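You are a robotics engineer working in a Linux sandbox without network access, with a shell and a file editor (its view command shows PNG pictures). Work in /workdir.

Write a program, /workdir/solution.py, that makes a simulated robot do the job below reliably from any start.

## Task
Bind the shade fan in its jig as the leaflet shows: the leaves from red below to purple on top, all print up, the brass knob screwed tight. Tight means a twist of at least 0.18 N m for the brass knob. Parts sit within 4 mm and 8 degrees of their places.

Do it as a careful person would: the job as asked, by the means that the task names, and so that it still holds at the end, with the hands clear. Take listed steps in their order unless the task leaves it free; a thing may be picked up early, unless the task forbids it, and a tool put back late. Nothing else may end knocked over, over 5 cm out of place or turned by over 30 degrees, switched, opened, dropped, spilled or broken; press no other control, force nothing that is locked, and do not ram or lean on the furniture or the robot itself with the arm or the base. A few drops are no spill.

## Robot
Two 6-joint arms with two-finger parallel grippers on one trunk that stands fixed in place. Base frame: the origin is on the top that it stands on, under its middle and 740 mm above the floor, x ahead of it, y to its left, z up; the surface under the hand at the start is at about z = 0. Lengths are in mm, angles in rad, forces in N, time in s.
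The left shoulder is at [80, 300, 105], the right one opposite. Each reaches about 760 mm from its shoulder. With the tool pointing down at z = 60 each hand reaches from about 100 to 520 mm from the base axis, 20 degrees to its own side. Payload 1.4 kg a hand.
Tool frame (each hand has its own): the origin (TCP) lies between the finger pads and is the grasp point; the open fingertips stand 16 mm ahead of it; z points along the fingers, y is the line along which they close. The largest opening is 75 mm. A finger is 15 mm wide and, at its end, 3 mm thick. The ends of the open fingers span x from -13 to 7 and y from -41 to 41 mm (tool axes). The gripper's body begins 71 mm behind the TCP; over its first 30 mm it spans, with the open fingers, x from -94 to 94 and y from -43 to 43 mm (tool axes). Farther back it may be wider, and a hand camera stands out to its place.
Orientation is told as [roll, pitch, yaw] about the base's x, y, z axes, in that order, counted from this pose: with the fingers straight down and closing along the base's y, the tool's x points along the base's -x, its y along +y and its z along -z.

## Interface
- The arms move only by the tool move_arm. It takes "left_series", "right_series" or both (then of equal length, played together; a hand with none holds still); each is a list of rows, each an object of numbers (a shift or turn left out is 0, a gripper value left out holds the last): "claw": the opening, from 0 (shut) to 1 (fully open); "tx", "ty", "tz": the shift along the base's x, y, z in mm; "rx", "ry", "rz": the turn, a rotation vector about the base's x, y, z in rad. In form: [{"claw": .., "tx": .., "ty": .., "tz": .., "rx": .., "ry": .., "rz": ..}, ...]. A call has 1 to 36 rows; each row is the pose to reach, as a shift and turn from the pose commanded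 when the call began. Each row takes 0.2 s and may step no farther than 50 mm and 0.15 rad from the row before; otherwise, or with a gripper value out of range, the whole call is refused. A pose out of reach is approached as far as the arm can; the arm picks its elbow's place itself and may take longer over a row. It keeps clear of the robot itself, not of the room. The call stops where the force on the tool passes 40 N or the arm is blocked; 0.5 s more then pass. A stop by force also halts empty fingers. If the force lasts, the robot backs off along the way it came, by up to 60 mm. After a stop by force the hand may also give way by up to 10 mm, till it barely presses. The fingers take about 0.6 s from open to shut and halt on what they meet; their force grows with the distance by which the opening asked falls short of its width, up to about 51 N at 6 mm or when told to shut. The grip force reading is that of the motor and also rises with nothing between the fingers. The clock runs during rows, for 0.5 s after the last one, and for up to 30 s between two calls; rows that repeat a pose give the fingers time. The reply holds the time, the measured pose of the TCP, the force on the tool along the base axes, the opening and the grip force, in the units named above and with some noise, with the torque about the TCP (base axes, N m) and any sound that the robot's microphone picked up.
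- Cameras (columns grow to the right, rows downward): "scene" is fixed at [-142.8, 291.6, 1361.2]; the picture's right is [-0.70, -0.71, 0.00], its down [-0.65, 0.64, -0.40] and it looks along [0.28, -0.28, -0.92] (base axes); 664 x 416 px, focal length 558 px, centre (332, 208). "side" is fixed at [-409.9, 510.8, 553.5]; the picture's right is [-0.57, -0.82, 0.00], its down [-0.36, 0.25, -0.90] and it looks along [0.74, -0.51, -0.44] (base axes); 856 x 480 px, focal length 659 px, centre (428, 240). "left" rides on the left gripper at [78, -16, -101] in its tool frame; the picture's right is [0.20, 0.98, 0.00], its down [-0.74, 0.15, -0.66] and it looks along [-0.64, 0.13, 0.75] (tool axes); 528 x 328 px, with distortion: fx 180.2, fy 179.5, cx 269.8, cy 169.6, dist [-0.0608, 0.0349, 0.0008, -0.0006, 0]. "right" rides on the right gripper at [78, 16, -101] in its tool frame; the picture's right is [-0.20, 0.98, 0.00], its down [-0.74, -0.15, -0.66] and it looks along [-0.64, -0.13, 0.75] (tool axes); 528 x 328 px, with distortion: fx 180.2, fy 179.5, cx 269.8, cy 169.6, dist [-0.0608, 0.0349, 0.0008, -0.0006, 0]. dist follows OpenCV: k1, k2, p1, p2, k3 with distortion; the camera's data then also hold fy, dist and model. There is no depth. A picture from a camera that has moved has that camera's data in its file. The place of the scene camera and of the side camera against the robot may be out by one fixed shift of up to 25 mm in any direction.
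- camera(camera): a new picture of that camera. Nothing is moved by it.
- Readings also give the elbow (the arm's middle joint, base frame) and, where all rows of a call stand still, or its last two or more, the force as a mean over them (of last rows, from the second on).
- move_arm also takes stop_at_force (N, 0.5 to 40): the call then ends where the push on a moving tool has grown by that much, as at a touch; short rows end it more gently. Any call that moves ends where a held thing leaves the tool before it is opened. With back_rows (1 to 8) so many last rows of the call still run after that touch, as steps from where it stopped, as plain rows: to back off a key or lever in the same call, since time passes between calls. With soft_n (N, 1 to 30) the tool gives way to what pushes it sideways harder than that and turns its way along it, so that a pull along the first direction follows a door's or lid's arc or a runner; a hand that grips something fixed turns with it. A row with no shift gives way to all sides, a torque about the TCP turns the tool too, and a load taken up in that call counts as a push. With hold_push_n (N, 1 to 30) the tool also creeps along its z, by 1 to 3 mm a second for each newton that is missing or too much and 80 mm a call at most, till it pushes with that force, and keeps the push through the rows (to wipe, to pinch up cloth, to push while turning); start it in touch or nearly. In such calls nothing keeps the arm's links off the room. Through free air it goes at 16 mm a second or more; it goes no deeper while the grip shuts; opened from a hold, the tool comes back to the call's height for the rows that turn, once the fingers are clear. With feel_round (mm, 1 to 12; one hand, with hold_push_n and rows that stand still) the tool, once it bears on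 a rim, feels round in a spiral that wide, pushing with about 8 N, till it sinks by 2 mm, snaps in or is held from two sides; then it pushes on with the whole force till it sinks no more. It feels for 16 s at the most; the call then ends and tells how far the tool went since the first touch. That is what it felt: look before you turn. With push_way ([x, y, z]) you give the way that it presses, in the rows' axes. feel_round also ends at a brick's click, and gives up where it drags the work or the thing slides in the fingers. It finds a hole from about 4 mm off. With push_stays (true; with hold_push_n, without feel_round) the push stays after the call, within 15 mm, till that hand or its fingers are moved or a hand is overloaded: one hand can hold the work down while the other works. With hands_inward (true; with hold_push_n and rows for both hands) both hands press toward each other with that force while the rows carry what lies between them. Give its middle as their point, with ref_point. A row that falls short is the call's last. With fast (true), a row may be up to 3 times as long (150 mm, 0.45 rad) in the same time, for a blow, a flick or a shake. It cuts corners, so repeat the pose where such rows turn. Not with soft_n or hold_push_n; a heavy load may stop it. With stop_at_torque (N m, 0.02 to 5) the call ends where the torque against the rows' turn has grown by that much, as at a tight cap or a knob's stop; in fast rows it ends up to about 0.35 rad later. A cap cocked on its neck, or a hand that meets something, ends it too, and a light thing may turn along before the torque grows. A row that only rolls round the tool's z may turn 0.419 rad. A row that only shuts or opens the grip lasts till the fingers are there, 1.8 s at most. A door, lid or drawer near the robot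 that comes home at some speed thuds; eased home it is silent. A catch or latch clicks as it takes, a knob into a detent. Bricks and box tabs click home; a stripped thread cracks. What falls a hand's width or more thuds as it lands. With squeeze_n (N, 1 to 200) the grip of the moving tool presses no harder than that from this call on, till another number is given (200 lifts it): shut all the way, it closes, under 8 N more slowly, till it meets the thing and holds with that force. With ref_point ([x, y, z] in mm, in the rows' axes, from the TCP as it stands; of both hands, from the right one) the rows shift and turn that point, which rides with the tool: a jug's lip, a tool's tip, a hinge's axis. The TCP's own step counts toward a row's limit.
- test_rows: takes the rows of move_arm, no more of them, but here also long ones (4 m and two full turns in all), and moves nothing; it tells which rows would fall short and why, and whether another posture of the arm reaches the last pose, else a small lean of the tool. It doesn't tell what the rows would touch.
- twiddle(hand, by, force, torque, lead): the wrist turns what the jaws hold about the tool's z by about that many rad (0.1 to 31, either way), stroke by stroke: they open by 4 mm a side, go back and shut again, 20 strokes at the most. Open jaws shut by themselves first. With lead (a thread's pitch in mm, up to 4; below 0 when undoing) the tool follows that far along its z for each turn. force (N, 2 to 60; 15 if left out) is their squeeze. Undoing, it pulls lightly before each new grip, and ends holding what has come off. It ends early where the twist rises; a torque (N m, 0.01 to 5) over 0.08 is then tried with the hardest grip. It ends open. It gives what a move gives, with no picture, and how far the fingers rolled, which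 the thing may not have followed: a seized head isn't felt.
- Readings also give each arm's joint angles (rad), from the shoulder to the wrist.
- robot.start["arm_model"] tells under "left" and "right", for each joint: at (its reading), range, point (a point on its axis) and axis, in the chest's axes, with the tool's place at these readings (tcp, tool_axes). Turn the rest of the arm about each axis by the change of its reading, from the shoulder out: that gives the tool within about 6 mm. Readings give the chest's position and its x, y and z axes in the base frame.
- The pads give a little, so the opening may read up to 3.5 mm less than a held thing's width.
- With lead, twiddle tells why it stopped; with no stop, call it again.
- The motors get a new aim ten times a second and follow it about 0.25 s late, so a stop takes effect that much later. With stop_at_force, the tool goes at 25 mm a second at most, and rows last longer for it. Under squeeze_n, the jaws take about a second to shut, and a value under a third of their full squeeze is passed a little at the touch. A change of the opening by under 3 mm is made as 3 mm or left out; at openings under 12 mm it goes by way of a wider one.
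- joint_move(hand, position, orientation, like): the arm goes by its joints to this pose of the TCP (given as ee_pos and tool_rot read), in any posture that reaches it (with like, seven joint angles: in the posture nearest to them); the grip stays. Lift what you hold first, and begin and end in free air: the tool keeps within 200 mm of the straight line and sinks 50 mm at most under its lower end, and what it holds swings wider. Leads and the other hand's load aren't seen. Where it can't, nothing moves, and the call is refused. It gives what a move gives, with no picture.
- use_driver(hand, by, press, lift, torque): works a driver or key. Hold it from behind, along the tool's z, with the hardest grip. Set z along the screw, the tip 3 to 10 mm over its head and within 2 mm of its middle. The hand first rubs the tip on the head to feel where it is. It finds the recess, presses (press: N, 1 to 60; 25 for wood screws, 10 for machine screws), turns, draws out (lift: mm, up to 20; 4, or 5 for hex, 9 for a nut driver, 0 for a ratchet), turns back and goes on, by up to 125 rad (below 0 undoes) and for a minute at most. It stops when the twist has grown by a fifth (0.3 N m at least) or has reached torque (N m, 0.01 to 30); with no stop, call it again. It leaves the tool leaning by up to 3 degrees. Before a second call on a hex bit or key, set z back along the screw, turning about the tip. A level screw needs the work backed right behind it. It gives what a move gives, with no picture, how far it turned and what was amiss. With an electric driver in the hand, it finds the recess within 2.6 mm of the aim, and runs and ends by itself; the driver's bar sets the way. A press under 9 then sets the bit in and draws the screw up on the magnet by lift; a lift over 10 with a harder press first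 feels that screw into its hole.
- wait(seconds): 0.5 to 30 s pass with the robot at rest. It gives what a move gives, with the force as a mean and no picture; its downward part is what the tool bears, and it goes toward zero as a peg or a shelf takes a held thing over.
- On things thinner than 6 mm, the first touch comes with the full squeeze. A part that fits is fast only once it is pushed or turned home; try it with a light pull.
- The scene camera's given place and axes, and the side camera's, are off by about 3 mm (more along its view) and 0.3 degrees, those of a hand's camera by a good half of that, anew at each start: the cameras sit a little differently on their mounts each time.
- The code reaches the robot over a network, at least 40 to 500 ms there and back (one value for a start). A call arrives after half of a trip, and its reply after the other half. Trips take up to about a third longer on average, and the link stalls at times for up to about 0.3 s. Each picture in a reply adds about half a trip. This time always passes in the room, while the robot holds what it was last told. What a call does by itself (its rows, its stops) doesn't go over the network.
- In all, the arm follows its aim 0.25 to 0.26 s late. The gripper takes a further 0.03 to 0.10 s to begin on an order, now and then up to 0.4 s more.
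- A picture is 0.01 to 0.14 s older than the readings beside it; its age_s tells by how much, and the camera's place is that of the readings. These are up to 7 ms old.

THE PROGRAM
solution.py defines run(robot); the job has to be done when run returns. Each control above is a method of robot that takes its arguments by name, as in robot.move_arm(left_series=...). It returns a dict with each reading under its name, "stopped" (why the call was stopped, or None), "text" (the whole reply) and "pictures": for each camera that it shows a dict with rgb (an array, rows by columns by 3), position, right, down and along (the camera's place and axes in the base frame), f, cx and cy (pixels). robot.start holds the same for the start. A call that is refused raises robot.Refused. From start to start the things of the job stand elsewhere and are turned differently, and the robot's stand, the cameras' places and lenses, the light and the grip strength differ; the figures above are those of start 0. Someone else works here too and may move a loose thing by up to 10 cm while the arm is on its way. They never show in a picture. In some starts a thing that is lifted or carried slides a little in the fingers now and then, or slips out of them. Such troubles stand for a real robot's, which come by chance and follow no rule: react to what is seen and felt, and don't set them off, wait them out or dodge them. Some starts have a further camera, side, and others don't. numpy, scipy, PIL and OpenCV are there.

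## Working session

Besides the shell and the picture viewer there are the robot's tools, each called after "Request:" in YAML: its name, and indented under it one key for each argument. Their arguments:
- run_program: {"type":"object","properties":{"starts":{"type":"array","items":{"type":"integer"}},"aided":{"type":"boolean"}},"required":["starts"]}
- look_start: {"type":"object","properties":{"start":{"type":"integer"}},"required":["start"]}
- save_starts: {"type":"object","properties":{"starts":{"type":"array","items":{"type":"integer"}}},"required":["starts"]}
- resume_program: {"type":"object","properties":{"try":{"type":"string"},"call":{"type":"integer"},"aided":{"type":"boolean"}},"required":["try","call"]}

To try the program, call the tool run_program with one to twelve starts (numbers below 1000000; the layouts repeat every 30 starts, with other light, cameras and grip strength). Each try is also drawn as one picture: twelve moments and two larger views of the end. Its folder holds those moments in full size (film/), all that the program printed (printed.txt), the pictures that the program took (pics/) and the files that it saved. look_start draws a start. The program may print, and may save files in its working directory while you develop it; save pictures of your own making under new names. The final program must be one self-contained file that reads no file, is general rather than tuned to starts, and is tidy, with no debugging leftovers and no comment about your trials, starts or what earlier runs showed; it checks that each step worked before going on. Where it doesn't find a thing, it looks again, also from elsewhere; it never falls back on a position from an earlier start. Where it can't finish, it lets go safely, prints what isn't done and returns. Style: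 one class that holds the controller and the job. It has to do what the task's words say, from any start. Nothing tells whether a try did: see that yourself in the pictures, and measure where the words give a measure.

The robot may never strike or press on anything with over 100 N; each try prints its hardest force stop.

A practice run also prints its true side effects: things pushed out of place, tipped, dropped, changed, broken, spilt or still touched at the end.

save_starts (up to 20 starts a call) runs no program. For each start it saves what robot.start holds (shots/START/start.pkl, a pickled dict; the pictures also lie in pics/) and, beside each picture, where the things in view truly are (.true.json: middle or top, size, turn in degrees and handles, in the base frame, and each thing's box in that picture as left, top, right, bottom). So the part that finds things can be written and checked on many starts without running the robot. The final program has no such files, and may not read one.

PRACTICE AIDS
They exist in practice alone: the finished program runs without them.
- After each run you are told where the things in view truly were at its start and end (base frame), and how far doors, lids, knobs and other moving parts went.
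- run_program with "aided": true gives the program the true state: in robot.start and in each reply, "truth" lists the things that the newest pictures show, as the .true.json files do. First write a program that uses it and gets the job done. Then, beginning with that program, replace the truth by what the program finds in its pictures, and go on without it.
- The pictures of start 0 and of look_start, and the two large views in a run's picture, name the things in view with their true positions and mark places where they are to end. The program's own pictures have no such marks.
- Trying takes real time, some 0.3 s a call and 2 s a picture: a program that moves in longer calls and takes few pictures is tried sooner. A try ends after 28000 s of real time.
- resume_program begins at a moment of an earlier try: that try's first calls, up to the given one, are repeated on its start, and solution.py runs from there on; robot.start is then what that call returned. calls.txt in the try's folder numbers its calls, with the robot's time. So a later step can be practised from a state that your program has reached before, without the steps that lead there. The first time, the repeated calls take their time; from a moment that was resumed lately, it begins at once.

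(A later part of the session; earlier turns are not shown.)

```bash
cd /workdir && cat src/a_geo.py
```

```text
"""Binds the shade fan in its jig: back cover, the leaves from red to purple, front cover and brass knob.

The scene camera gives rough places; everything finer comes from fitting the things' edges to the
pictures of a hand's camera. The arms sag and stick, so a load is always steered by where it shows
against the jig in one picture. Lengths are in mm, angles in rad; poses are 4 x 4 matrices.
"""
import re
from types import SimpleNamespace

import cv2
import numpy as np
from numpy.linalg import inv, norm
from scipy.spatial.transform import Rotation

UP = np.array([0., 0., 1.])
DOWN = np.diag([-1., 1., -1.])  # the tool's axes with the fingers straight down


# ---------------------------------------------------------------- poses

def unit(v):
    return v / np.maximum(norm(v, axis=-1, keepdims=True), 1e-9)


def turn(vector):
    return Rotation.from_rotvec(vector).as_matrix()


def rotation_vector(R):
    return Rotation.from_matrix(R[:3, :3]).as_rotvec()


def pose(R=np.eye(3), t=(0, 0, 0)):
    T = np.eye(4)
    T[:3, :3], T[:3, 3] = R, t
    return T


def shift(x=0, y=0, z=0):
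    return pose(t=(x, y, z))


def level(x, y, z, yaw):
    return pose(turn(UP * yaw), (x, y, z))


def yaw_of(T):
    return np.arctan2(T[1, 0], T[0, 0])


def apply(T, points):
    return np.asarray(points, float) @ T[:3, :3].T + T[:3, 3]


# ---------------------------------------------------------------- arm kinematics

JOINTS = [0, 1, 3, 4, 5, 6]  # of the seven readings, the ones that move


def make_arm(model, chest):
    """The measures of one arm, worked out from the robot's own model of it."""
    arm = SimpleNamespace(
        at=np.array(model['at'])[JOINTS], range=np.array(model['range'])[JOINTS],
        points=np.array(model['point'])[JOINTS] + chest, axes=unit(np.array(model['axis'])[JOINTS]),
        tool=pose(turn(rotation_vector(np.array(model['tool_axes']).T)), np.array(model['tcp']) + chest))
    tool, points, axes = chain(arm, np.array([0, 0, 1, 1, 1, 0]) * np.pi / 2)
    arm.sign = np.sign([axes[0, 2], axes[4, 0], axes[5, 2]])
    arm.base = points[0, :2]
    arm.shoulder = np.array([points[1, 0] - points[0, 0], points[1, 2]])
    arm.upper = points[2, 2] - points[1, 2]
    arm.fore = (points[3] - points[2])[[0, 2]]
    arm.drop = points[3, 2] - points[4, 2]
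    arm.wrist = apply(inv(tool), [points[5, 0], points[5, 1], points[4, 2]])
    return arm


def chain(arm, q):
    """The tool's pose at these joint angles, and a point and the direction of each joint's axis."""
    T, points, axes = np.eye(4), [], []
    for point, axis, R in zip(arm.points, arm.axes, turn(arm.axes * (q - arm.at)[:, None])):
        points.append(apply(T, point))
        axes.append(T[:3, :3] @ axis)
        T = T @ pose(R, point - R @ point)
    return T @ arm.tool, np.array(points), np.array(axes)


def forward(arm, q):
    return chain(arm, q)[0]


def inverse(arm, T):
    """Joint angles for a pose of the tool, whatever their limits."""
    wrist = apply(T, arm.wrist)
    out = wrist[:2] - arm.base
    heading = np.arctan2(out[1], out[0])
    c, s = unit(out)
    M = np.array([[c, s, 0], [-s, c, 0], [0, 0, 1]]) @ T[:3, :3] @ DOWN
    pitch, side, roll = np.arctan2(M[0, 2], M[2, 2]), -np.arcsin(M[1, 2]), np.arctan2(M[1, 0], M[1, 1])
    r = norm(out) + arm.drop * np.sin(pitch) - arm.shoulder[0]
    z = wrist[2] + arm.drop * np.cos(pitch) - arm.shoulder[1]
    fore = norm(arm.fore)
    cosine = np.clip((r * r + z * z - arm.upper ** 2 - fore ** 2) / (2 * arm.upper * fore), -1, 1)
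    bend = np.arccos(cosine)
    lift = np.arctan2(r, z) - np.arctan2(fore * np.sin(bend), arm.upper + fore * cosine)
    elbow = bend + np.pi / 2 - np.arctan2(*arm.fore)
    return np.array([arm.sign[0] * heading, lift, elbow, pitch + np.pi - lift - elbow,
                     np.pi / 2 + arm.sign[1] * side, arm.sign[2] * roll])


def slack(arm, q):
    """How far the nearest joint is from an end of its range, or the elbow from being straight."""
    straight = np.pi / 2 - np.arctan2(*arm.fore)
    return min((q - arm.range[:, 0]).min(), (arm.range[:, 1] - q).min(), q[2] - straight - .3)


def lean_to_reach(arm, T):
    """Joint angles for this pose, with the fingers leaning outward as far as the wrist needs it."""
    out = unit(T[:2, 3] - arm.base)
    for lean in np.arange(0, .9, .03):
        q = inverse(arm, pose(turn(lean * np.array([out[1], -out[0], 0])) @ T[:3, :3], T[:3, 3]))
        if q[3] < arm.range[3, 1] - .05 and slack(arm, np.r_[q[:5], 0]) > .04:
            break
    return np.clip(q, arm.range[:, 0] + .04, arm.range[:, 1] - .04)
```

```bash
cd /workdir && sed -n 1,520p src/d_job.py
```

```text
# ---------------------------------------------------------------- ways to hold the things

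TIPS = np.array([(7, 0, 16), (-5, 0, 16)], float)  # front and back of the fingertips, in the tool's frame


def hand_points(opening):
    """Points on the outside of the hand; all but the fingertips carry a margin."""
    back = [(-14, 9), (-24, -2), (-34, -13), (-45, -22), (-58, -30), (-72, -38), (-97, -44)]
    finger = [(x, y, 16) for x in (7, 1, -5) for y in (0, 4)] + [(x, y, z) for x, z in back for y in (0, 9)]
    finger += [(9, 8, 0), (9, 14, -20), (9, 20, -40), (-20, 16, -30), (-40, 20, -50)]
    outline = [(-97, -60), (-97, -100), (0, -62), (45, -62), (100, -80), (105, -130)]
    body = [(x, y, z) for x, z in outline for y in (0, 43)]
    half = np.r_[np.array(finger, float) + (0, opening / 2, 0), body]
    return np.r_[half, half * (1, -1, 1)]


def grip_at(point, yaw, tilt, depth):
    """The tool's pose with this point so deep in the fingers; yaw and tilt are in degrees."""
    R = turn(UP * np.radians(yaw)) @ turn([0, -np.radians(tilt), 0]) @ DOWN
    return pose(R, np.array(point) - depth * R[:, 2])


def grips_of(name, roll=0):
    """The ways to hold a thing that has rolled so far, each with its cost: poses of the tool in the thing's frame."""
    if roll:
        if name != 'knob':
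            ways = [(x, yaw, tilt) for x, yaw in ((-10, 0), (10, 180)) for tilt in (25, 30, 35, 40)]
        elif abs(roll) > 2:
            ways = [(0, yaw, tilt) for yaw in range(0, 360, 15) for tilt in (30, 35, 40)]
        else:
            ways = [(0, yaw, 0) for yaw in (90, 270)]
        return [(40 - tilt, rolled(name, -roll) @ grip_at((x, 0, TOPS.get(name, THICK) / 2), yaw, tilt, 10))
                for x, yaw, tilt in ways]
    if name == 'knob':
        return [(2 * abs(tilt), grip_at((0, 0, 6), yaw, tilt, 10) @ shift(x=-3 * (tilt < 0)))
                for yaw in range(0, 360, 15) for tilt in (-22, -11, 0, 10, 20, 30)]
    if name == 'back cover':
        return [(abs(tilt) + .3 * abs(yaw - 180), grip_at(HOLE + UP * 29, yaw, tilt, 8))
                for yaw in range(0, 360, 15) for tilt in range(-10, 41, 10)]
    ways = (-20, 0, 0), (2, 180, 12), (-10, 180, 35), (20, 0, 30), (-25, 180, 30), (30, 180, 30)
    return [(abs(tilt) + cost, grip_at((x, 0, 2), yaw, tilt, 9)) for x, yaw, cost in ways for tilt in range(-10, 36, 5)]


def suits_jig(name, grip):
    """Whether a thing that is held like this can be seen well enough, with the fingers clear of the jig's pins."""
    if grip[2, 2] > -.5:
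        return False
    if name == 'knob':
        return -.17 < grip[2, 0] < .45
    if name == 'back cover':
        return abs(grip[2, 0]) < .3
    x = apply(grip, TIPS.mean(0))[0]
    return -34 < x < -5 if grip[0, 0] < 0 else -16 < x < 22


def overhang(name, grip):
    """How far the fingertips stand out below a thing that is held like this."""
    half = TOPS.get(name, THICK) / 2
    return 0 if name == 'back cover' else max(0, abs(apply(grip, TIPS)[:, 2] - half).max() - half)


def lies_low(name, T):
    """Whether a thing lies on the table itself, so that the fingers can't reach below it."""
    half = TOPS.get(name, THICK) / 2
    return apply(T, UP * half)[2] - half < 8


def tipping(name, grip):
    """Where the tool lets go of an overturned thing so that it tips onto its underside, in its frame after that.

    It stands on its lower end then, and slides on that way a little as it falls."""
    tilt = np.degrees(np.arctan2(-grip[2, 0], -grip[2, 2]))
    tilt = np.clip(tilt, -45, 45) if name == 'knob' else tilt + 74
    T = grip_at((0, 0, 0), np.degrees(np.arctan2(-grip[0, 1], grip[1, 1])), tilt, 0)
    corners = apply(T @ inv(grip), body_of(name))
    foot = corners[:, 2].argmin()
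    height = max(1 - corners[foot, 2], 6 - apply(T, hand_points(60))[:, 2].min())
    return shift(*(body_of(name) * (.6, 1, 1) - corners)[foot, :2], height) @ T


def width_of(name):
    return {'knob': 2 * KNOB_RADIUS, 'back cover': 6}.get(name, WIDTH)


# ---------------------------------------------------------------- the job

HANDS = ('left', 'right')
STICTION = np.array([6, 11, -10, 7, 7, 8]) * 1e-3  # how far each joint's aim must lead before it moves
CRUISE = 135  # the tool's height on its way
MARGIN = 9  # room to spare between the hand and the rest of the robot
PATIENCE = 4500  # seconds after which no new go at a thing begins
AREA = np.array([(-20, -720), (520, 720)])  # where things can be reached
MAP = np.array([(-80, -800), (760, 800)])  # where things may be in the way
NEAR = (.025, .025, .03, 5, 5, 3), (10, 4, 2, 2)  # spread and reaches of a fit after a short move
STEADY = (.004, .004, .008, 1.5, 1.5, .7), (5, 2, 2)  # the same from a posture that has been surveyed
STRIDE = .135  # the knob's turn in one row
CAUGHT = 6  # the turn after which the knob has surely caught the thread
TIGHT = .29  # the twist that the knob is given beyond the wrist's friction, in N m
SPOTS = np.stack(np.mgrid[-10:10.1:.25, -10:10.1:.25], -1)  # places round the tip of the post


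def clears_pole(arm, q):
    """Whether the wrist's motor and the hand stay off the pole that leans back from the trunk."""
    tool, _, axes = chain(arm, q)
    points = np.r_[[apply(tool, arm.wrist) + 72 * arm.sign[1] * axes[4]], apply(tool, hand_points(50))]
    gaps = np.hypot(points[:, 0] + .27 * (points[:, 2] - 90).clip(0), points[:, 1])
    return gaps[0] > 68 and gaps[1:].min() > 38


def alike(T, U, limit):
    """Whether two poses are about the same."""
    return norm((T - U)[:3] * (60, 60, 60, 1)) < limit


def belief_round(spot, spread):
    """A map of SPOTS that tells how likely each is, for something that should be at this spot."""
    return (1 + (norm(SPOTS - spot, axis=2) / spread) ** 2 / 6) ** -4


class FanBinder:
    """Drives the arms and does the job. A step that fails raises RuntimeError and is tried anew;
    LookupError means that the job can't be finished."""

    def __init__(self, robot):
        self.robot, self.now = robot, robot.start
        chest = np.array(robot.start['chest position'])
        self.arms = {hand: make_arm(robot.start['arm_model'][hand], chest) for hand in HANDS}
        self.aims = {hand: self.joints(hand) for hand in HANDS}
        self.mounts = {hand: inv(self.tool(hand)) @ make_view(robot.start['pictures'][hand]).pose for hand in HANDS}
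        self.hand, self.parked = HANDS[0], set()
        self.load = self.held = None  # what the working hand holds, and the tool's pose in that thing's frame

        self.places = {}  # the poses of the jig and of the things that are not in it yet
        self.scene_shift = np.eye(4)  # by how much the scene camera's given place is out
        self.bare = self.clutter = None  # maps of the free table, and of how high other things may stand
        self.layers, self.top = 0, None  # how many plates are in the jig, and the pose of the uppermost one there
        self.post = HOLE + UP * (SEAT + POST)  # the tip of the post in the jig's frame

        self.sights = {}  # where each hand has seen the thing whose turn it is
        self.tried, self.barred, self.rests = [], [], []  # tool poses used and refused for it, and where it has lain
        self.margin = MARGIN

        self.stroke = []  # poses at the tip of the post through which the hand turns the knob
        self.turns = 0  # how far the knob has been turned
        self.bias, self.tips = 0, -4  # where the knob's axis lies between the fingers; their height over the post

    # ------------------------------------------------------------ moving

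    @property
    def arm(self):
        return self.arms[self.hand]

    def joints(self, hand):
        return np.array(self.now[hand + '_joint angles'])[JOINTS]

    def tool(self, hand):
        R = Rotation.from_euler('xyz', self.now[hand + '_tool_rot']).as_matrix()
        return pose(R @ DOWN, self.now[hand + '_ee_pos'])

    def opening(self):
        return self.now[self.hand + '_grip_width']

    def holds(self, name):
        """Whether the fingers stand as wide apart as this thing."""
        return abs(self.opening() - width_of(name) + .7) < 2.6

    def series(self, route, opening=None):
        """The rows for move_arm that lead through these joint angles."""
        start, turned, rows = forward(self.arm, self.aims[self.hand]), np.zeros(3), []
        for q in route:
            T = forward(self.arm, q)
            least = rotation_vector(T @ inv(start))
            turned = min((least + 2 * np.pi * k * unit(least) for k in (0, -1, 1)), key=lambda v: norm(v - turned))
            values = np.r_[T[:3, 3] - start[:3, 3], turned]
            rows.append(dict(zip(('tx', 'ty', 'tz', 'rx', 'ry', 'rz'), values.tolist())))
            if opening is not None:
                rows[-1]['claw'] = opening / 75
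        return {self.hand + '_series': rows}

    def play(self, route, opening=None, **options):
        """Takes the working hand through these joint angles, one row for each."""
        self.parked.discard(self.hand)
        for first in range(0, len(route), 36):
            part = route[first:first + 36]
            self.now = self.robot.move_arm(**self.series(part, opening), **options)
            self.aims[self.hand] = part[-1].copy()
            short = re.search(r'out of reach\D*(\d*)', self.now['text'])
            if short:
                self.barred.append((self.hand, forward(self.arm, part[:int(short.group(1) or 0) or None][-1]), 20))
            if self.now['stopped'] or short:
                self.aims[self.hand] = self.joints(self.hand)
                raise RuntimeError('the arm stopped: %s' % (self.now['stopped'] or 'out of reach'))

    def move(self, marks, pace=25, settle=False, **options):
        """Moves through these joint angles; to settle, it ends with a dying shake that frees the sticking joints."""
        route, before = [], self.aims[self.hand]
        for q in marks:
            for count in range(1, 200):
                part = [before + (q - before) * i / count for i in range(count + 1)]
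                poses = [forward(self.arm, p) for p in part]
                if all(norm(A[:3, 3] - B[:3, 3]) < pace and norm(rotation_vector(A @ inv(B))) < .14
                       for A, B in zip(poses, poses[1:])):
                    break
            route, before = route + part[1:], q
        if settle:
            route += [before + STICTION * size for size in (2.6, -2.4, 2.1, -1.9, 1.7, -1.4, 1.2, -1, 0)]
        self.play(route, **options)
        if settle:
            off = self.joints(self.hand) - self.aims[self.hand]
            if abs(off).max() > .06:
                raise RuntimeError('something holds the hand back')
            self.aims[self.hand] += off - .6 * np.clip(off, -.006, .006)

    def go(self, T, **options):
        self.move([lean_to_reach(self.arm, T)], **options)

    def grip(self, opening, **options):
        self.play([self.aims[self.hand]] * 2, opening, **options)

    def dipped(self, q, depth, point=(0, 0, 0)):
        """The joint angles at which a point that rides with the tool has sunk this far by the shoulder alone."""
        T, points, axes = chain(self.arm, q)
        return q + np.eye(6)[1] * depth / -np.cross(axes[1], apply(T, point) - points[1])[2]

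    def poise(self, T, height, point=(0, 0, 0), **options):
        """Settles where a dip by this height leads to the pose."""
        self.move([self.dipped(lean_to_reach(self.arm, T), -height, point)], pace=12, settle=True, **options)

    def dip(self, depth, point=(0, 0, 0)):
        """Sinks by the shoulder alone, so that the other joints stay where they have settled."""
        q = self.aims[self.hand].copy()
        q[1] = self.joints(self.hand)[1] + STICTION[1]
        self.move([self.dipped(q, depth, point)], pace=3)

    def aloft(self, T):
        """Joint angles above this pose at which the hand and its load pass over the work and round the robot."""
        load = apply(inv(self.held), body_of(self.load)) if self.load else TIPS
        T = shift(z=max(0, CRUISE - T[2, 3])) @ T
        for _ in range(8):
            q = lean_to_reach(self.arm, T)
            points, hand = (apply(forward(self.arm, q), part) for part in (load, hand_points(60)))
            push = np.r_[0., 0., max(0, 86 - points[:, 2].min(), 86 - hand[:, 2].min())]
            for centre, room in ((np.zeros(2), 65), (self.arm.base, 85)):
                push[:2] += unit(T[:2, 3] - centre) * max(0, room - norm(points[:, :2] - centre, axis=1).min())
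            if norm(push) < 1:
                break
            T = shift(*push) @ T
        return q

    def way(self, start, end):
        """Joint angles from above one pose to above another, as straight as the arm's own base allows."""
        ends = [self.aloft(start), self.aloft(end)]
        a, b = (forward(self.arm, q)[:3, 3] - np.r_[self.arm.base, 0] for q in ends)
        angles = np.arctan2([a[1], b[1]], [a[0], b[0]])
        least = min(norm(a[:2]), norm(b[:2]), 240)
        count = int(max(norm(b - a) / 42, abs(ends[1] - ends[0]).sum() / .25)) + 1
        marks = []
        for part in np.arange(1, count) / count:
            point, angle = a + part * (b - a), angles[0] + part * (angles[1] - angles[0])
            point[:2] = self.arm.base + max(norm(point[:2]), least) * np.array([np.cos(angle), np.sin(angle)])
            marks.append(self.aloft(pose(forward(self.arm, ends[0] + part * (ends[1] - ends[0]))[:3, :3], point)))
        return [ends[0]] + marks + [ends[1]]

    def rise(self):
        """Goes straight up to the height for travelling."""
        T = forward(self.arm, self.aims[self.hand])
        marks = [lean_to_reach(self.arm, shift(z=z) @ T) for z in (12, 28, 50) if T[2, 3] + z < CRUISE - 10]
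        self.move(marks + [self.aloft(T)])

    def travel(self, T, **options):
        """Goes to a place high above this pose, and makes up for the sag there."""
        if forward(self.arm, self.aims[self.hand])[2, 3] < CRUISE - 30:
            self.rise()
        marks = self.way(forward(self.arm, self.aims[self.hand]), T)
        self.move(marks, pace=25 if self.load else 46, **options)
        off = self.joints(self.hand) - marks[-1]
        if abs(off).max() > .03:
            self.aims[self.hand] += off
            self.move(marks[-1:])
            stuck = abs(self.joints(self.hand) - marks[-1] - off) < .4 * abs(off)
            self.aims[self.hand] -= off * stuck

    def is_barred(self, hand, T):
        """Whether the robot has refused about this pose."""
        return any(other == hand and alike(T, U, limit) for other, U, limit in self.barred)

    def tries(self, hand, T, limit):
        """How often this hand has been at about this pose for the thing in hand."""
        return sum(other == hand and alike(T, U, limit) for other, U in self.tried)

    def allows(self, route):
        """Asks the robot whether it would follow these joint angles."""
        return not self.robot.test_rows(**self.series(route)).get(self.hand + ' hand would fall short')

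    def back_out(self):
        """Gets the hand off a pose so near to the robot that it may not rise straight up."""
        T = forward(self.arm, self.aims[self.hand])
        ways = [(0, 0)] + [way for size in (8, 18, 32) for way in ring(np.zeros(3), size, 8)[:, :2]]
        for way in ways:
            route = [lean_to_reach(self.arm, shift(*way, z) @ T) for z in (12, 28, 50)]
            if self.allows(route):
                return self.play(route[:1]) if any(way) else None

    def passes(self, T, margin=0):
        """Tells whether the hand can get to this pose, and that far round it, without meeting the robot."""
        marks = self.way(forward(self.arm, self.aims[self.hand]), T)
        round_it = [shift(*margin * way) @ T for way in np.array([(0, 0), (1, 0), (0, 1), (-1, 0), (0, -1)])]
        route = marks[:-1:len(marks) // 30 + 1] + marks[-1:] + [lean_to_reach(self.arm, U) for U in round_it]
        if all(clears_pole(self.arm, q) for q in route[1:]) and self.allows(route):
            return True
        self.barred.append((self.hand, T, 3 + self.margin))
        return False

    def relax(self):
        """Settles for less room round the hand from now on."""
        self.barred, self.margin = [], self.margin / 3

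    def narrow(self, name):
        """The opening with which the fingers go down beside a thing."""
        return max(34, width_of(name) + (18 if self.margin == MARGIN else 13))

    def wide(self, name):
        """The opening on the way to a thing: full for the sake of the view, unless room is short."""
        return 75 if self.margin == MARGIN else self.narrow(name)

    def park(self):
        """Swings the working hand out to its own side, clear of the work and of the scene camera's view."""
        side = 1 if self.hand == 'left' else -1
        if self.hand not in self.parked:
            self.travel(level(*(self.arm.base + (-30, side * 260)), CRUISE, side * 1.7) @ pose(DOWN))
            self.parked.add(self.hand)

    def use(self, hand):
        """Makes this the working hand, with the other one parked."""
        self.hand = HANDS[1 - HANDS.index(hand)]
        self.park()
        self.hand = hand

    # ------------------------------------------------------------ looking

    def look(self):
        """A new view from the working hand."""
        view = make_view(self.robot.camera(camera=self.hand)['pictures'][self.hand])
        view.tool = view.pose @ inv(self.mounts[self.hand])
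        cover_gripper(view, view.tool, self.opening())
        return view

    def overview(self, picture=None):
        """A view from the scene camera."""
        view = make_view(picture or self.robot.camera(camera='scene')['pictures']['scene'])
        view.pose = self.scene_shift @ view.pose
        cover(view, corners_of((-42, -42, 0), (42, 42, 95)))
        for hand in HANDS:
            cover_arm(view, self.arms[hand], self.joints(hand))
        return view

    def filled(self):
        """How many plates lie in the jig, counting one that doesn't lie right yet."""
        stray = [T for name, T in self.places.items() if name in PLATES[self.layers:][:1] and name != self.load]
        return self.layers + sum(norm((T - self.places['jig'])[:2, 3]) < 45 for T in stray if 'jig' in self.places)

    def spot(self, view, name):
        """Where the scene camera may show a thing; the less striking ones are sought apart from the known ones."""
        view = SimpleNamespace(**{**vars(view), 'free': view.free.copy()})
        for other, T in self.places.items():
            if other != name and name not in LEAVES:
                cover(view, apply(T, body_of(other)), 1)
        return hints(view, name, self.filled(), *AREA)

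    def explore(self):
        """Maps the table with the scene camera, with the arms in two places, and sets that camera right by the jig."""
        views = [self.overview(self.robot.start['pictures']['scene'])]
        for self.hand in HANDS:
            self.park()
        views.append(self.overview())
        for name in LEAVES + ['jig', 'front cover', 'back cover', 'knob']:
            score, T = max((self.spot(view, name)[0] for view in views), key=lambda found: found[0])
            if score > .4:
                self.places[name] = T
        rough = self.places.get('jig')
        self.locate('jig')
        if rough is not None and norm(self.places['jig'][:2, 3] - rough[:2, 3]) < 40:
            self.scene_shift = shift(*(self.places['jig'] - rough)[:2, 3])
            self.places = {name: T if name == 'jig' else self.scene_shift @ T for name, T in self.places.items()}
        for view in views:
            view.pose = self.scene_shift @ view.pose
        busy, seen = np.swapaxes([occupied(view, *MAP) for view in views], 0, 1)
        busy, seen = busy.any(0) & (busy | ~seen).all(0), seen.any(0)
        self.bare, strange = seen & ~busy, np.uint8(busy)
        for name, T in self.places.items():
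            outline = apply(T, body_of(name) + 14 * np.sign(body_of(name)))[:, :2]
            cv2.fillConvexPoly(strange, cv2.convexHull(np.int32((outline - MAP[0]) / CELL)[:, ::-1].copy()), 0)
        self.clutter = 1.4 * CELL * (cv2.distanceTransform(strange, cv2.DIST_L2, 3) - 1).clip(0)

    def hover(self, point, spared):
        """Brings a hand's camera over this point, in a new way each time if it can; spared hands come last."""
        options = []
        for hand, arm in self.arms.items():
            out = point[:2] - arm.base
            radius = min(max(norm(out), 175), 135 + .6 * norm(out))
            for roll in np.arange(-3, 4) * .6 if norm(out) < 620 else []:
                T = level(*(arm.base + radius * unit(out)), CRUISE, np.arctan2(out[1], out[0]) + roll) @ pose(DOWN)
                T = T @ shift(x=10)
                cost = radius / 10 + 4 * abs(roll) + self.crowding(T, 75) / 4 + 5 * (hand != self.hand)
                options.append((cost + 100 * (hand in spared) + 4 * self.tries(hand, T, 30), hand, T))
        for _, hand, T in sorted(options, key=lambda option: option[0]):
            self.use(hand)
            if self.passes(T):
                self.tried.append((hand, T))
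                self.travel(T, opening=75)
                return True
        return False

    def guesses(self, name):
        """Places to look for a thing: where it was, where the scene camera hints at it, then everywhere."""
        if name in self.places:
            yield self.places[name]
        self.park()
        view = self.overview()
        yield from (T for score, T in self.spot(view, name) if score > .2)
        middle = self.places.get(name, self.places.get('jig', shift(250)))[:2, 3]
        spots = [(x, y) for x in (110, 260, 410) for y in range(-630, 631, 180) if abs(abs(y) - 300) > 100 or x > 150]

        def remoteness(spot):
            return norm(spot - middle) + 400 * plan_view(view, np.subtract(spot, 80), np.add(spot, 80), 0)[1].mean()

        yield from (shift(*spot) for spot in sorted(spots, key=remoteness))

    def locate(self, name):
        """Finds a thing with a hand's camera, looking from right above it."""
        spared = list(self.sights) if name != 'jig' and self.margin < MARGIN else []
        for guess in self.guesses(name):
            if name == 'jig' and self.layers:
                guess = pose(self.places[name][:3, :3], guess[:3, 3])
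            for attempt in range(3):
                if not self.hover(guess[:3, 3], spared):
                    break
                view = self.look()
                T = recognise(view, name, guess, self.filled(), self.top)
                if T is None:
                    break
                if norm((T - guess)[:2, 3]) < 30 * (1 + attempt):
                    self.places[name] = T
                    return view
                guess = T
        raise LookupError('the %s is nowhere to be seen' % name)

    def refind(self, view, name, doubt=None):
        """Brings the place of a thing up to date from this picture; doubt: how far off it may be, if that is known."""
        was = self.places[name]
        found = doubt and fit(view, name, shape_of(name, self.filled(), self.top), was, *doubt)
        T = found.pose if found and found.share > .5 else recognise(view, name, was, self.filled(), self.top, 60)
        if T is not None:
            self.places[name] = T
        if T is None or norm((T - was)[:3, 3]) > (25 if doubt else 70) or norm(rotation_vector(T @ inv(was))) > .3:
            raise RuntimeError('the %s is not where it was' % name)
        return T

    def find_top(self, view):
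        """Finds how the uppermost plate lies in the jig, which then helps to find the jig."""
        self.top, name = None, PLATES[self.layers - 1]
        for doubt in (NEAR, None):
            jig = self.refind(view, 'jig', doubt)
            found = fit(view, name, shape_of(name), jig @ shift(z=SEAT + THICK * (self.layers - 1)),
                        (1e-4, 1e-4, .02, 2, 2, .01), (5, 2, 2))
            if found.share > .55:
                self.top = inv(jig) @ found.pose
                break
        return self.refind(view, 'jig', NEAR)

    def find_load(self, view, least=.45):
        """Finds how the hand holds its load now, and marks what the load hides. A slip has to show clearly."""
        if not self.holds(self.load):
            raise RuntimeError('the %s is not in the fingers' % self.load)
        shape = seen_from(self.held, shape_of(self.load))
        shape = plain(shape) if 'cover' in self.load else shape
        best = fit(view, self.load, shape, view.tool, (.004, .03, .004, 1, .3, .7), (4, 2, 2))
        spread = (.03, .05, .05, 2, 2.5, 2.5) if self.load == 'back cover' else (.03, .05, .025, 4, 2.5, 3)
        pivot, slides = shift(z=9), (0,) if self.load in ('knob', 'back cover') else (0, 12, -12)
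        for pitch, slide in [(p, s) for p in (0, .15, -.15, .3, -.3, .5, -.5) for s in slides]:
            guess = view.tool @ pivot @ pose(turn([0, pitch, 0]), (slide, 0, 0)) @ inv(pivot)
            found = fit(view, self.load, shape, guess, spread, (14, 5, 2, 2))
            if found.share > best.share + .06 and found.score > best.score:
                best = found
            if best.share > .68:
                break
        if best.share < least:
            raise RuntimeError('the %s lies askew in the fingers' % self.load)
        T = best.pose @ inv(self.held)
        self.held = inv(T) @ view.tool
        cover(view, apply(T, body_of(self.load)))
        return T

    def watch(self, view=None):
        """The load's pose in the jig's frame."""
        view = view or self.look()
        T = self.find_load(view)
        return inv(self.refind(view, 'jig', STEADY)) @ T

    # ------------------------------------------------------------ planning

    def crowding(self, T, opening):
        """The cost of a pose of the hand near the trunk or an arm's base."""
        points = apply(T, hand_points(opening))
        centres = [(0, 0)] + [arm.base for arm in self.arms.values()]
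        return 2 * max(0, 90 - min(norm(points[:, :2] - centre, axis=1).min() for centre in centres))

    def strain(self, hand, T, opening=50):
        """The cost of a pose for this arm; infinite where it can't be reached."""
        q = inverse(self.arms[hand], T)
        room = slack(self.arms[hand], q)
        if room < .07 or norm(T[:2, 3]) < 220 and not clears_pole(self.arms[hand], q):
            return np.inf
        return 3 / room + self.crowding(T, opening)

    def heights(self, points, but):
        """How high things stand under these points; what is unknown is taken to rise steeply from its outline."""
        cells = np.clip(np.round((points[:, :2] - MAP[0]) / CELL), 0, np.array(self.clutter.shape) - 1).astype(int)
```

```bash
cd /workdir && sed -n 520,1034p src/d_job.py
```

```text
        cells = np.clip(np.round((points[:, :2] - MAP[0]) / CELL), 0, np.array(self.clutter.shape) - 1).astype(int)
        tops = self.clutter[cells[:, 0], cells[:, 1]]
        for name, T in self.places.items():
            x, y, _ = apply(inv(level(*T[:3, 3], yaw_of(T))), points).T
            for x0, y0, length, width, top in blocks_of(name, self.layers) if name != but else []:
                tops = np.maximum(tops, (T[2, 3] + top) * ((abs(x - x0) < length + 3) & (abs(y - y0) < width + 3)))
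        return tops

    def hindrance(self, name, hand, T):
        """The cost of taking or leaving a thing with the tool at this pose."""
        cost = self.strain(hand, T)
        if cost < np.inf:
            points = apply(T, hand_points(width_of(name) + 18))
            cost += 4 * np.maximum(self.heights(points, name) - points[:, 2].clip(0), 0).max()
        return cost

    def on_post(self, z, yaw):
        """A pose on the axis of the post, in the jig's frame."""
        return level(self.post[0], self.post[1], z, yaw)

    def turned(self, yaw):
        """The knob's pose, as it starts on the post, at this yaw in the jig."""
        return self.places['jig'] @ self.on_post(SEAT + POST - 3, yaw)

    def sweep(self, hand, grip):
        """The yaws in the jig, in clockwise order, through which this hand can turn the knob in one stroke."""
        yaws, best, row = -np.arange(0, 4 * np.pi, STRIDE), [], []
        for yaw in yaws:
            T = self.turned(yaw) @ grip
            row = row + [yaw] if self.strain(hand, T) < 130 and not self.is_barred(hand, T) else []
            best = max(best, row, key=len)
        return best[max(0, len(best) - 21) // 2:][:21]

    def goal(self, name, hand, grip):
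        """Where a thing is in the jig's frame as it meets the tip of the post, or None if it can't get there."""
        if name == 'knob':
            yaws = self.sweep(hand, grip)
            return self.on_post(self.post[2], yaws[0]) if len(yaws) > 4 else None
        if name == 'back cover':
            return shift(z=self.post[2])
        return self.on_post(self.post[2], np.arctan2(-self.post[1], PINS[0][0] - self.post[0])) @ pose(t=-HOLE)

    def placing(self, name, hand, grip):
        """The cost of bringing a thing, held like this, into the jig."""
        if not suits_jig(name, grip):
            return np.inf
        if name == 'knob':
            count = len(self.sweep(hand, grip))
            return 3 * (21 - count) if count > 4 else np.inf
        return max(self.strain(hand, self.places['jig'] @ shift(z=z) @ grip) for z in (SEAT + THICK * self.layers, 73))

    def plan(self, name):
        """Chooses a hand and a grip, and tells whether they serve all the way into the jig."""
        options, costs = [], {}
        places = {hand: self.sights.get(hand, self.places[name]) for hand in HANDS}
        for hand in HANDS:
            for cost, grip in grips_of(name, roll_of(places[hand])):
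                T = places[hand] @ grip
                cost += self.hindrance(name, hand, T) + 5 * (hand != self.hand) + 25 * self.tries(hand, T, 20)
                if cost < np.inf:
                    key = hand, tuple(grip[2, :3].round(2)) if name == 'knob' else len(options)
                    if key not in costs:
                        costs[key] = self.placing(name, hand, grip)
                    options += [(cost + costs[key], hand, grip, True), (cost + 200, hand, grip, False)]
        for cost, hand, grip, direct in sorted(options, key=lambda option: option[0]):
            goal = self.goal(name, hand, grip) if direct and cost < np.inf else None
            poses = [places[hand] @ grip] + ([] if goal is None else [self.places['jig'] @ goal @ grip])
            if cost < np.inf and not any(self.is_barred(hand, T) for T in poses):
                self.use(hand)
                if abs(self.opening() - self.wide(name)) > 4:
                    self.grip(self.wide(name))
                if all(self.passes(T, self.margin) for T in poses):
                    self.places[name] = places[hand]
                    return grip, goal is not None
        self.relax()
        raise RuntimeError('the %s is out of reach' % name)

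    def resting_places(self, grip):
        """Places to leave the load with this grip, best first: where it came from, then bare spots of the table."""
        name, origin, jig = self.load, self.places[self.load], self.places['jig']
        busy, seen = occupied(self.overview(), *MAP)
        room = cv2.distanceTransform(np.uint8(self.bare & ~(busy & seen)), cv2.DIST_L2, 3) * CELL
        spine = [(x, 0, 0) for x in ((0,) if name == 'knob' else np.linspace(-62, 62, 7))]
        places = []
        for x in range(100, 440, 20):
            for y in range(-640, 641, 20):
                apart = min(norm(((x, y) - arm.base) * (1, .7)) for arm in self.arms.values())
                cost = norm((x, y) - jig[:2, 3]) / 20 + 4 * max(0, 150 - apart)
                for yaw in np.radians(np.arange(0, 360, 15)):
                    T = level(x, y, 0, yaw)
                    cells = np.round((apply(T, spine)[:, :2] - MAP[0]) / CELL).astype(int)
                    gap = room[cells[:, 0], cells[:, 1]].min()
                    if gap > 32:
                        places.append((cost + 3 * max(0, 52 - gap), T))
        if origin[2, 2] > .997 and origin[2, 3] < 21 and norm((origin - jig)[:2, 3]) > 90:
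            places.append((-50, origin))
        onward = [(cost + self.placing(name, hand, hold), hand, hold) for hand in HANDS
                  for cost, hold in grips_of(name) if abs(hold[2, 0]) < (.1 if name in ('knob', 'back cover') else .3)]
        onward = [option for option in onward if option[0] < np.inf]
        ranked = []
        for cost, T in sorted(places, key=lambda place: place[0]):
            if len(ranked) > 8 and cost > ranked[8][0] - 10:
                break
            cost += self.hindrance(name, self.hand, T @ grip) + 30 * sum(alike(T, U, 45) for U in self.rests)
            if cost < np.inf:
                ways = sorted(onward, key=lambda way: way[0] + self.strain(way[1], T @ way[2]))[:6]
                cost += min([300] + [more + self.hindrance(name, hand, T @ hold) for more, hand, hold in ways])
                ranked = sorted(ranked + [(cost, T)], key=lambda place: place[0])
        return [T for _, T in ranked[:12]]

    # ------------------------------------------------------------ taking and leaving

    def take(self, name, grip):
        """Grips a thing, looking at it twice on the way down."""
        self.tried.append((self.hand, self.places[name] @ grip))
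        self.sights.pop(self.hand, None)
        self.travel(self.places[name] @ grip @ shift(z=-90 * (grip[2, 2] > .5)), opening=self.wide(name))
        T = self.sights[self.hand] = self.refind(self.look(), name)
        self.grip(self.narrow(name))
        if self.strain(self.hand, T @ grip) == np.inf or not self.passes(T @ grip, self.margin / 2):
            raise RuntimeError('the %s cannot be taken like this' % name)
        across = (T @ grip)[:3, 1]
        self.go(shift(*35 * unit(UP - across * across[2])) @ T @ grip)
        T = self.refind(self.look(), name, NEAR)
        on_table = lies_low(name, T) and name != 'back cover'
        self.poise(shift(z=overhang(name, grip) * on_table) @ T @ grip, 7)
        self.dip(10 if on_table else 7)
        held = inv(T) @ self.tool(self.hand)
        held[:3, 3] -= held[:3, 1] * (held[:3, 1] @ (held[:3, 3] - grip[:3, 3]))
        self.sights = {}
        self.grip(0, squeeze_n=35)
        if not self.holds(name):
            raise RuntimeError('the fingers missed the %s' % name)
        self.load, self.held = name, held

    def let_go(self):
        self.grip(self.narrow(self.load))
        self.load = self.held = None
        self.rise()

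    def put_down(self):
        """Leaves the load where it can be taken anew; if it lay overturned, it is tipped right side up."""
        name, origin = self.load, self.places[self.load]

        def release(T):
            if roll_of(origin) and not roll_of(T):
                return T @ tipping(name, self.held)
            return shift(z=overhang(name, self.held) * lies_low(name, T) - 2) @ T @ self.held

        for T in self.resting_places(release(np.eye(4))) + [origin] * bool(roll_of(origin)):
            if self.passes(release(T), self.margin / 2):
                self.travel(release(T))
                self.find_load(self.look(), 0)
                self.go(shift(z=25) @ release(T))
                self.go(release(T), pace=5)
                self.places[name] = T
                return self.let_go()
        raise LookupError('there is no room to put the %s down' % name)

    # ------------------------------------------------------------ working in the jig

    def survey(self, name, grip):
        """With the empty hand: finds the post, and the jig as it shows from where this thing will go on."""
        seat = shift(z=8) @ self.goal(name, self.hand, grip) @ grip
        self.travel(self.places['jig'] @ seat, opening=self.wide(name))
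        self.refind(self.look(), 'jig')
        if self.layers and self.filled() == self.layers:
            aside = self.places['jig'] @ shift(*(self.post - apply(seat, (30, 0, 12)))[:2], 8) @ seat
            if self.strain(self.hand, aside) < 45 and not self.is_barred(self.hand, aside):
                self.go(aside)
            view = self.look()
            jig = self.find_top(view)
            tip = fit(view, 'post', lambda eye: post_shape(self.layers, eye), jig @ pose(t=self.post),
                      (.005, .005, .001, 1, 1, .1), (3, 2, 2))
            if tip.share > .5:
                self.post[:2] += .8 * (apply(inv(jig), tip.pose[:3, 3]) - self.post)[:2]
        if name == 'knob':
            return self.survey_stroke(grip)
        self.go(self.places['jig'] @ seat)
        self.refind(self.look(), 'jig', NEAR)

    def survey_stroke(self, grip):
        """With the empty hand: where the tip of the post shows from each part of a stroke that turns the knob."""
        yaws, tips = [], []
        while not yaws or not all(self.passes(self.turned(yaw) @ grip, self.margin) for yaw in yaws[-1:] + yaws[:-1:4]):
            yaws = self.sweep(self.hand, grip)
            if len(yaws) < 5:
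                self.relax()
                raise RuntimeError('the hand cannot turn the knob')
        marks = np.linspace(yaws[-1], yaws[0], len(yaws) // 6 + 3)
        for yaw in marks:
            seat = self.places['jig'] @ self.on_post(self.post[2] + 8, yaw) @ grip
            if tips:
                self.go(seat)
            else:
                self.travel(seat, opening=self.wide('knob'))
                self.go(self.refind(self.look(), 'jig') @ self.on_post(self.post[2] + 8, yaw) @ grip)
            tips.append(apply(self.refind(self.look(), 'jig', NEAR), self.post))
        curve = np.polyfit(marks, tips, 2)
        self.stroke = [pose(self.places['jig'][:3, :3] @ turn(UP * yaw), np.polyval(curve, yaw)) for yaw in yaws]

    def approach(self, goal):
        """Brings the load over the jig."""
        self.travel(self.places['jig'] @ goal @ self.held)
        self.find_load(self.look())
        self.go(self.places['jig'] @ shift(z=14) @ goal @ self.held)
        self.watch()

    def check_reach(self):
        """Makes sure that the load can still go in the way it is held now."""
        if self.placing(self.load, self.hand, self.held) == np.inf:
            raise RuntimeError('the %s has shifted too far in the fingers' % self.load)

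    def seat_cover(self):
        """Lowers the back cover between the jig's pins."""
        self.approach(shift(z=self.post[2]))
        marks = np.array([(-64, 0, 0), (60, 0, 0)])
        for height in (72, 42):
            for _ in range(6):
                self.check_reach()
                self.go(self.places['jig'] @ shift(z=height) @ self.held, pace=12, settle=True)
                if abs(apply(self.watch(), marks) - marks)[:, :2].max() < 1.4:
                    break
        self.go(self.places['jig'] @ shift(z=SEAT - 3) @ self.held, pace=6)

    def align(self, goal, hole, belief, drift):
        """Settles where a dip has good odds to meet the post; tells where the hole will land, and from what height."""
        odds = cv2.GaussianBlur(belief, (0, 0), 3)
        best = SPOTS[np.unravel_index(odds.argmax(), odds.shape)]
        for attempt in range(10):
            self.check_reach()
            point = apply(inv(self.held), hole)
            self.poise(self.places['jig'] @ shift(*best - drift) @ goal @ self.held, 4.5, point)
            seen = self.watch()
            off, q = apply(seen, hole) - (*self.post[:2], goal[2, 3]), self.joints(self.hand)
            before, after = (apply(inv(self.places['jig']) @ forward(self.arm, p), point)
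                             for p in (q, self.dipped(q, off[2] + 1, point)))
            landing = (off + after - before)[:2] + drift
            worth = odds.flat[norm(SPOTS - landing, axis=2).argmin()] / odds.max()
            swing = abs(apply(seen, (PINS[0][0], 0, 0))[1]) if self.load != 'knob' else 0
            if worth > .85 - .05 * attempt and swing < 1.6 + .06 * attempt and 1 < off[2] < 9:
                break
        return landing, off[2]

    def touch(self, goal, hole, belief, drift=0):
        """Dips the load onto the post; tells where its hole should land, where it has got, and the tool's height."""
        landing, height = self.align(goal, hole, belief, drift)
        self.dip(height + goal[2, 3] - self.post[2] + 7.5, apply(inv(self.held), hole))
        view = self.look()
        return landing, apply(self.watch(view), hole) - self.post, view.tool[2, 3]

    def back_off(self):
        self.go(shift(z=12) @ forward(self.arm, self.aims[self.hand]), pace=6)
        self.watch()

    def thread(self, goal):
        """Brings the load's hole onto the post; each miss tells where the post is not.

        The knob sinks only a little, and the camera tells its distance poorly. So it first touches the
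        tip beside its hole, to learn how high that is by the joints and how high it seems."""
        self.approach(goal)
        sight = apply(goal @ self.held, self.mounts[self.hand][:3, 3]) - self.post
        knob, slant = self.load == 'knob', sight[:2] / sight[2]
        hole = np.zeros(3) if knob else HOLE
        seems, heights, drift, odds = [-.8], [], np.zeros(2), 1
        if knob:
            _, landed, height = self.touch(shift(z=1.5) @ goal, hole, belief_round(7 * (goal @ self.held)[:2, 1], 2.5))
            seems.append(landed[2])
            heights.append(height)
            self.back_off()
        for _ in range(20 if knob else 12):
            error = np.clip(np.median(seems), -4, 4)
            belief = odds * (belief_round(.8 * error * slant, 1.3) if knob else belief_round(-.4 * slant, 1))
            landing, landed, height = self.touch(shift(z=np.clip(seems[-1], 0, 4) * knob) @ goal, hole, belief, drift)
            if (height < np.percentile(heights, 75) - 1.5) if knob else (landed[2] < min(error, -.8) - 2.5):
                return shift(*landed[:2]) @ goal
            seems.append(landed[2])
            heights.append(height)
            odds = odds * (1 - .85 / (1 + np.exp((norm(SPOTS - landed[:2], axis=2) - 1.1) / .25)))
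            drift = np.clip(drift + .4 * (landed[:2] - landing), -1.5, 1.5)
            self.back_off()
        raise RuntimeError('the %s does not go onto the post' % self.load)

    def lay_plate(self):
        """Threads a leaf or the front cover and lowers it onto the stack."""
        aim = self.thread(self.goal(self.load, self.hand, self.held))
        low = SEAT + THICK * self.layers + overhang(self.load, self.held) + 1 - self.post[2]
        if low < -10:
            start = self.joints(self.hand)
            q = lean_to_reach(self.arm, self.places['jig'] @ shift(z=low) @ aim @ self.held)
            self.move([q + np.clip(3 * (q - start), -abs(STICTION), abs(STICTION))], pace=5)

    def ease_plate(self):
        """Moves a plate that is on the post off the pin that holds it up, and down onto the stack."""
        way = np.clip(40 * self.watch()[:2, 2], -2.5, 2.5)
        self.go(self.places['jig'] @ shift(*way, SEAT + THICK * self.layers) @ self.held, pace=2, settle=True)

    def check_plate(self, name, above):
        """Makes sure that this plate lies flat in its place on the stack."""
        place = shift(z=SEAT + THICK * self.layers)
        self.top = None
        slop = 2.8 if self.layers == 2 else 4.5 if self.layers == 1 else 5.5
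        for height in (12, 40, 25):
            self.go(self.places['jig'] @ shift(z=height) @ above, opening=self.wide(name))
            view = self.look()
            jig = self.refind(view, 'jig', NEAR)
            found = fit(view, name, shape_of(name), jig @ place, (.04, .03, .02, 2.5, 2, 2.5), (8, 3, 2, 2))
            self.places[name] = found.pose
            off = apply(inv(jig) @ found.pose, body_of(name)) - apply(place, body_of(name))
            if is_good(view, name, found) and abs(off[:, :2]).max() < 3.6 and off[:, 2].max() < slop:
                return
        raise RuntimeError('the %s does not lie right' % name)

    def route(self, grip, z=0):
        """Joint angles for a stroke that turns the knob; grip: the tool's pose at the tip of the post."""
        return [lean_to_reach(self.arm, T @ shift(z=z) @ grip) for T in self.stroke]

    def turn_knob(self, route):
        """Follows a stroke; tells how many steps the hand got through, and whether the fingers slipped."""
        try:
            self.move(route)
        except RuntimeError:
            steps, slipped = self.progress(route), 'left the tool' in self.now['text']
            if not slipped:
                self.stroke = self.stroke[:max(5, steps)]
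            return steps, slipped
        return len(route) - 1, False

    def progress(self, route):
        """The step of a stroke that the hand has got to."""
        return int(np.argmin([norm(q - self.aims[self.hand]) for q in route]))

    def start_knob(self):
        """Sets the knob on the post and gives it its first turn."""
        self.bias, self.turns = np.clip(apply(inv(self.held), (0, 0, 6))[1], -3.5, 3.5), 0
        self.thread(self.on_post(self.post[2], yaw_of(inv(self.places['jig']) @ self.stroke[0])))
        self.follow_post(1)
        self.turn_knob(self.route(inv(self.stroke[0]) @ self.tool(self.hand), -4))
        self.places['knob'] = self.tool(self.hand) @ inv(self.held)
        self.let_go()

    def follow_post(self, part):
        """Shifts the stroke toward where the post was last seen from its beginning."""
        drift = part * (apply(self.places['jig'], self.post) - self.stroke[0][:3, 3])
        self.stroke = [shift(*drift) @ T for T in self.stroke]

    def knob_gap(self):
        """How far the knob stands above the front cover, if it shows on the post."""
        view = self.look()
        jig = self.refind(view, 'jig', NEAR)
        found = fit(view, 'knob', knob_shape, jig @ self.on_post(62, 0), (.01, .01, .001, .7, .7, 3), (6, 2, 2))
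        self.places['knob'] = found.pose
        x, y, z = apply(inv(jig), found.pose[:3, 3])
        if is_good(view, 'knob', found) and norm((x, y) - self.post[:2]) < 4:
            return z - SEAT - THICK * self.layers
        return np.nan

    def twist(self):
        """The torque with which the hand tightens."""
        return self.now[self.hand + '_moment'][2]

    def strive(self, route, **options):
        """Plays these rows with the knob in hand; tells whether its twist or a slip has ended them."""
        try:
            self.play(route, **options)
        except RuntimeError:
            reason = re.search('torque|left the tool', self.now['stopped'] or '')
            if not reason:
                raise
            return reason.group()
        return None

    def tighten(self, route, enough):
        """Turns slowly till the twist rises, then on in small steps; tells whether it got to be enough."""
        slowly = [a + (b - a) * part for a, b in zip(route, route[1:]) for part in (1 / 3, 2 / 3, 1)][:36]
        if self.strive(slowly, stop_at_torque=.2) == 'torque' and abs(self.joints(self.hand) - route[-1])[5] > .25:
            axis = shift(y=self.bias)
            start = forward(self.arm, self.aims[self.hand]) @ axis
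            for angle in np.arange(1, 17) * .02:
                q = lean_to_reach(self.arm, start @ level(0, 0, 0, angle) @ inv(axis))
                if self.strive([q] * 3) or not self.holds('knob'):
                    break
                if self.twist() > enough:
                    return True
        return False

    def screw_knob(self, seen_on_post):
        """Turns the knob down with a light grip that slips at the end, then tight with a firm one."""
        grip = pose(DOWN) @ shift(0, -self.bias, -16)
        self.survey_stroke(grip)
        gaps, friction, seated = [9], [.05], False
        while self.turns < 110:
            gaps.append(self.knob_gap())
            if np.isnan(gaps[-1]) and self.turns < CAUGHT and not seen_on_post:
                raise RuntimeError('the knob is not on the post')
            self.follow_post(.5)
            firm = seated or all(gap < .6 for gap in gaps[-3:]) or self.turns > 42
            self.move(self.route(grip, self.tips + 3 * (self.turns < 9))[:1], pace=8, settle=True, opening=44)
            self.grip(0, squeeze_n=200 if firm else 12)
            route, idle = self.route(grip, self.tips), np.clip(np.median(friction), .03, .15)
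            if self.holds('knob') and not firm:
                seated = self.turn_knob(route)[1] or self.twist() > idle + .1
                friction += [self.twist()] * int(gaps[-1] > 1.5 and not seated)
            elif self.holds('knob') and self.tighten(route, TIGHT + idle):
                self.grip(self.narrow('knob'))
                self.go(shift(z=12) @ forward(self.arm, self.aims[self.hand]))
                if self.knob_gap() > 3 and self.turns < 28:
                    raise RuntimeError('the knob jams above the cover')
                return
            steps = self.progress(route)
            self.turns += STRIDE * steps
            if not self.holds('knob'):
                self.tips += 2 * np.sign(self.opening() - 2 * KNOB_RADIUS)
                if not -9 < self.tips < 3:
                    self.turns, self.tips = 0, -4
                    raise RuntimeError('the fingers miss the knob')
            self.grip(self.narrow('knob'))
            self.move(self.route(grip, 4)[steps::-1])
        raise LookupError('the knob does not get tight')

    # ------------------------------------------------------------ the whole job

    def sits_on_post(self, view, name):
        """Whether a thing, just found in this picture, is on the post; its distance from the camera is told poorly."""
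        hole = apply(self.places[name], HOLE * (name != 'knob'))
        if name == 'back cover' or roll_of(self.places[name]) or norm(hole - apply(self.places['jig'], self.post)) > 70:
            return False
        eye, hole = apply(inv(self.refind(view, 'jig')), [view.pose[:3, 3], hole])
        seats = [(*self.post[:2], SEAT + THICK * self.layers + z) for z in range(9)]
        miss = norm(np.cross(seats - eye, unit(hole - eye)), axis=1).min()
        return miss < 6 and (name == 'knob' or hole[2] < self.post[2] - 7)

    def fit_in(self, name):
        """One go at a thing; tells whether it is in, or has only been put down within better reach."""
        threaded = self.turns >= CAUGHT or self.sits_on_post(self.locate(name), name)
        if threaded and name == 'knob':
            self.use(max(HANDS, key=lambda hand: len(self.sweep(hand, grip_at((0, 0, 0), 0, 0, 16)))))
            self.screw_knob(True)
            return True
        self.sights = {hand: T for hand, T in self.sights.items() if norm((T - self.places[name])[:3, 3]) < 45}
        self.sights.setdefault(self.hand, self.places[name])
        grip, direct = self.plan(name)
        self.rests += [self.places[name]] * (1 if direct else 3)
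        if direct:
            self.survey(name, grip)
        self.take(name, grip)
        if threaded and direct:
            self.ease_plate()
        else:
            self.rise()
            self.find_load(self.look())
            if not direct or self.placing(name, self.hand, self.held) == np.inf:
                self.put_down()
                return False
            if name == 'knob':
                self.start_knob()
                self.screw_knob(False)
                return True
            self.seat_cover() if name == 'back cover' else self.lay_plate()
        self.places[name] = self.places['jig'] @ shift(z=SEAT + THICK * self.layers)
        self.let_go()
        self.check_plate(name, self.goal(name, self.hand, grip) @ grip)
        del self.places[name]
        self.layers += 1
        return True

    def recover(self):
        """Gets the hand empty and up in the air."""
        self.top = None
        self.grip(None)
        if self.load and self.opening() < 2.5:
            self.places[self.load] = level(*self.tool(self.hand)[:2, 3], 0, 0)
            self.load = self.held = None
        if not self.load:
            self.grip(min(75, max(34, self.opening() + 14)))
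        self.back_out()
        self.rise()
        if self.load:
            self.put_down()

    def add(self, name):
        """Gets a thing onto the fan; after a mishap it frees the hand, looks again and has another go."""
        self.sights, self.tried, self.rests, self.barred, self.margin = {}, [], [], [], MARGIN
        trouble = None
        for go in range(1, 21):
            if self.now['clock'] > PATIENCE:
                raise LookupError('it takes too long')
            if go % 5 == 0:
                self.relax()
            try:
                if trouble:
                    self.recover()
                    self.locate('jig')
                trouble = None
                if self.fit_in(name):
                    return
            except (RuntimeError, self.robot.Refused) as error:
                trouble = error
        raise LookupError(trouble or 'the %s cannot be brought to the jig' % name)

    def run(self):
        """Binds the fan and gets the hands clear."""
        try:
            self.explore()
            for name in PLATES + ['knob']:
                self.add(name)
        except (LookupError, RuntimeError, self.robot.Refused) as error:
            print('Not done: %s (%s).' % (', '.join((PLATES + ['knob'])[self.layers:]), error))
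        for _ in range(3):
            try:
                self.recover()
                return self.park()
            except (LookupError, RuntimeError, self.robot.Refused) as error:
                print('The hand is not clear yet (%s).' % error)
```

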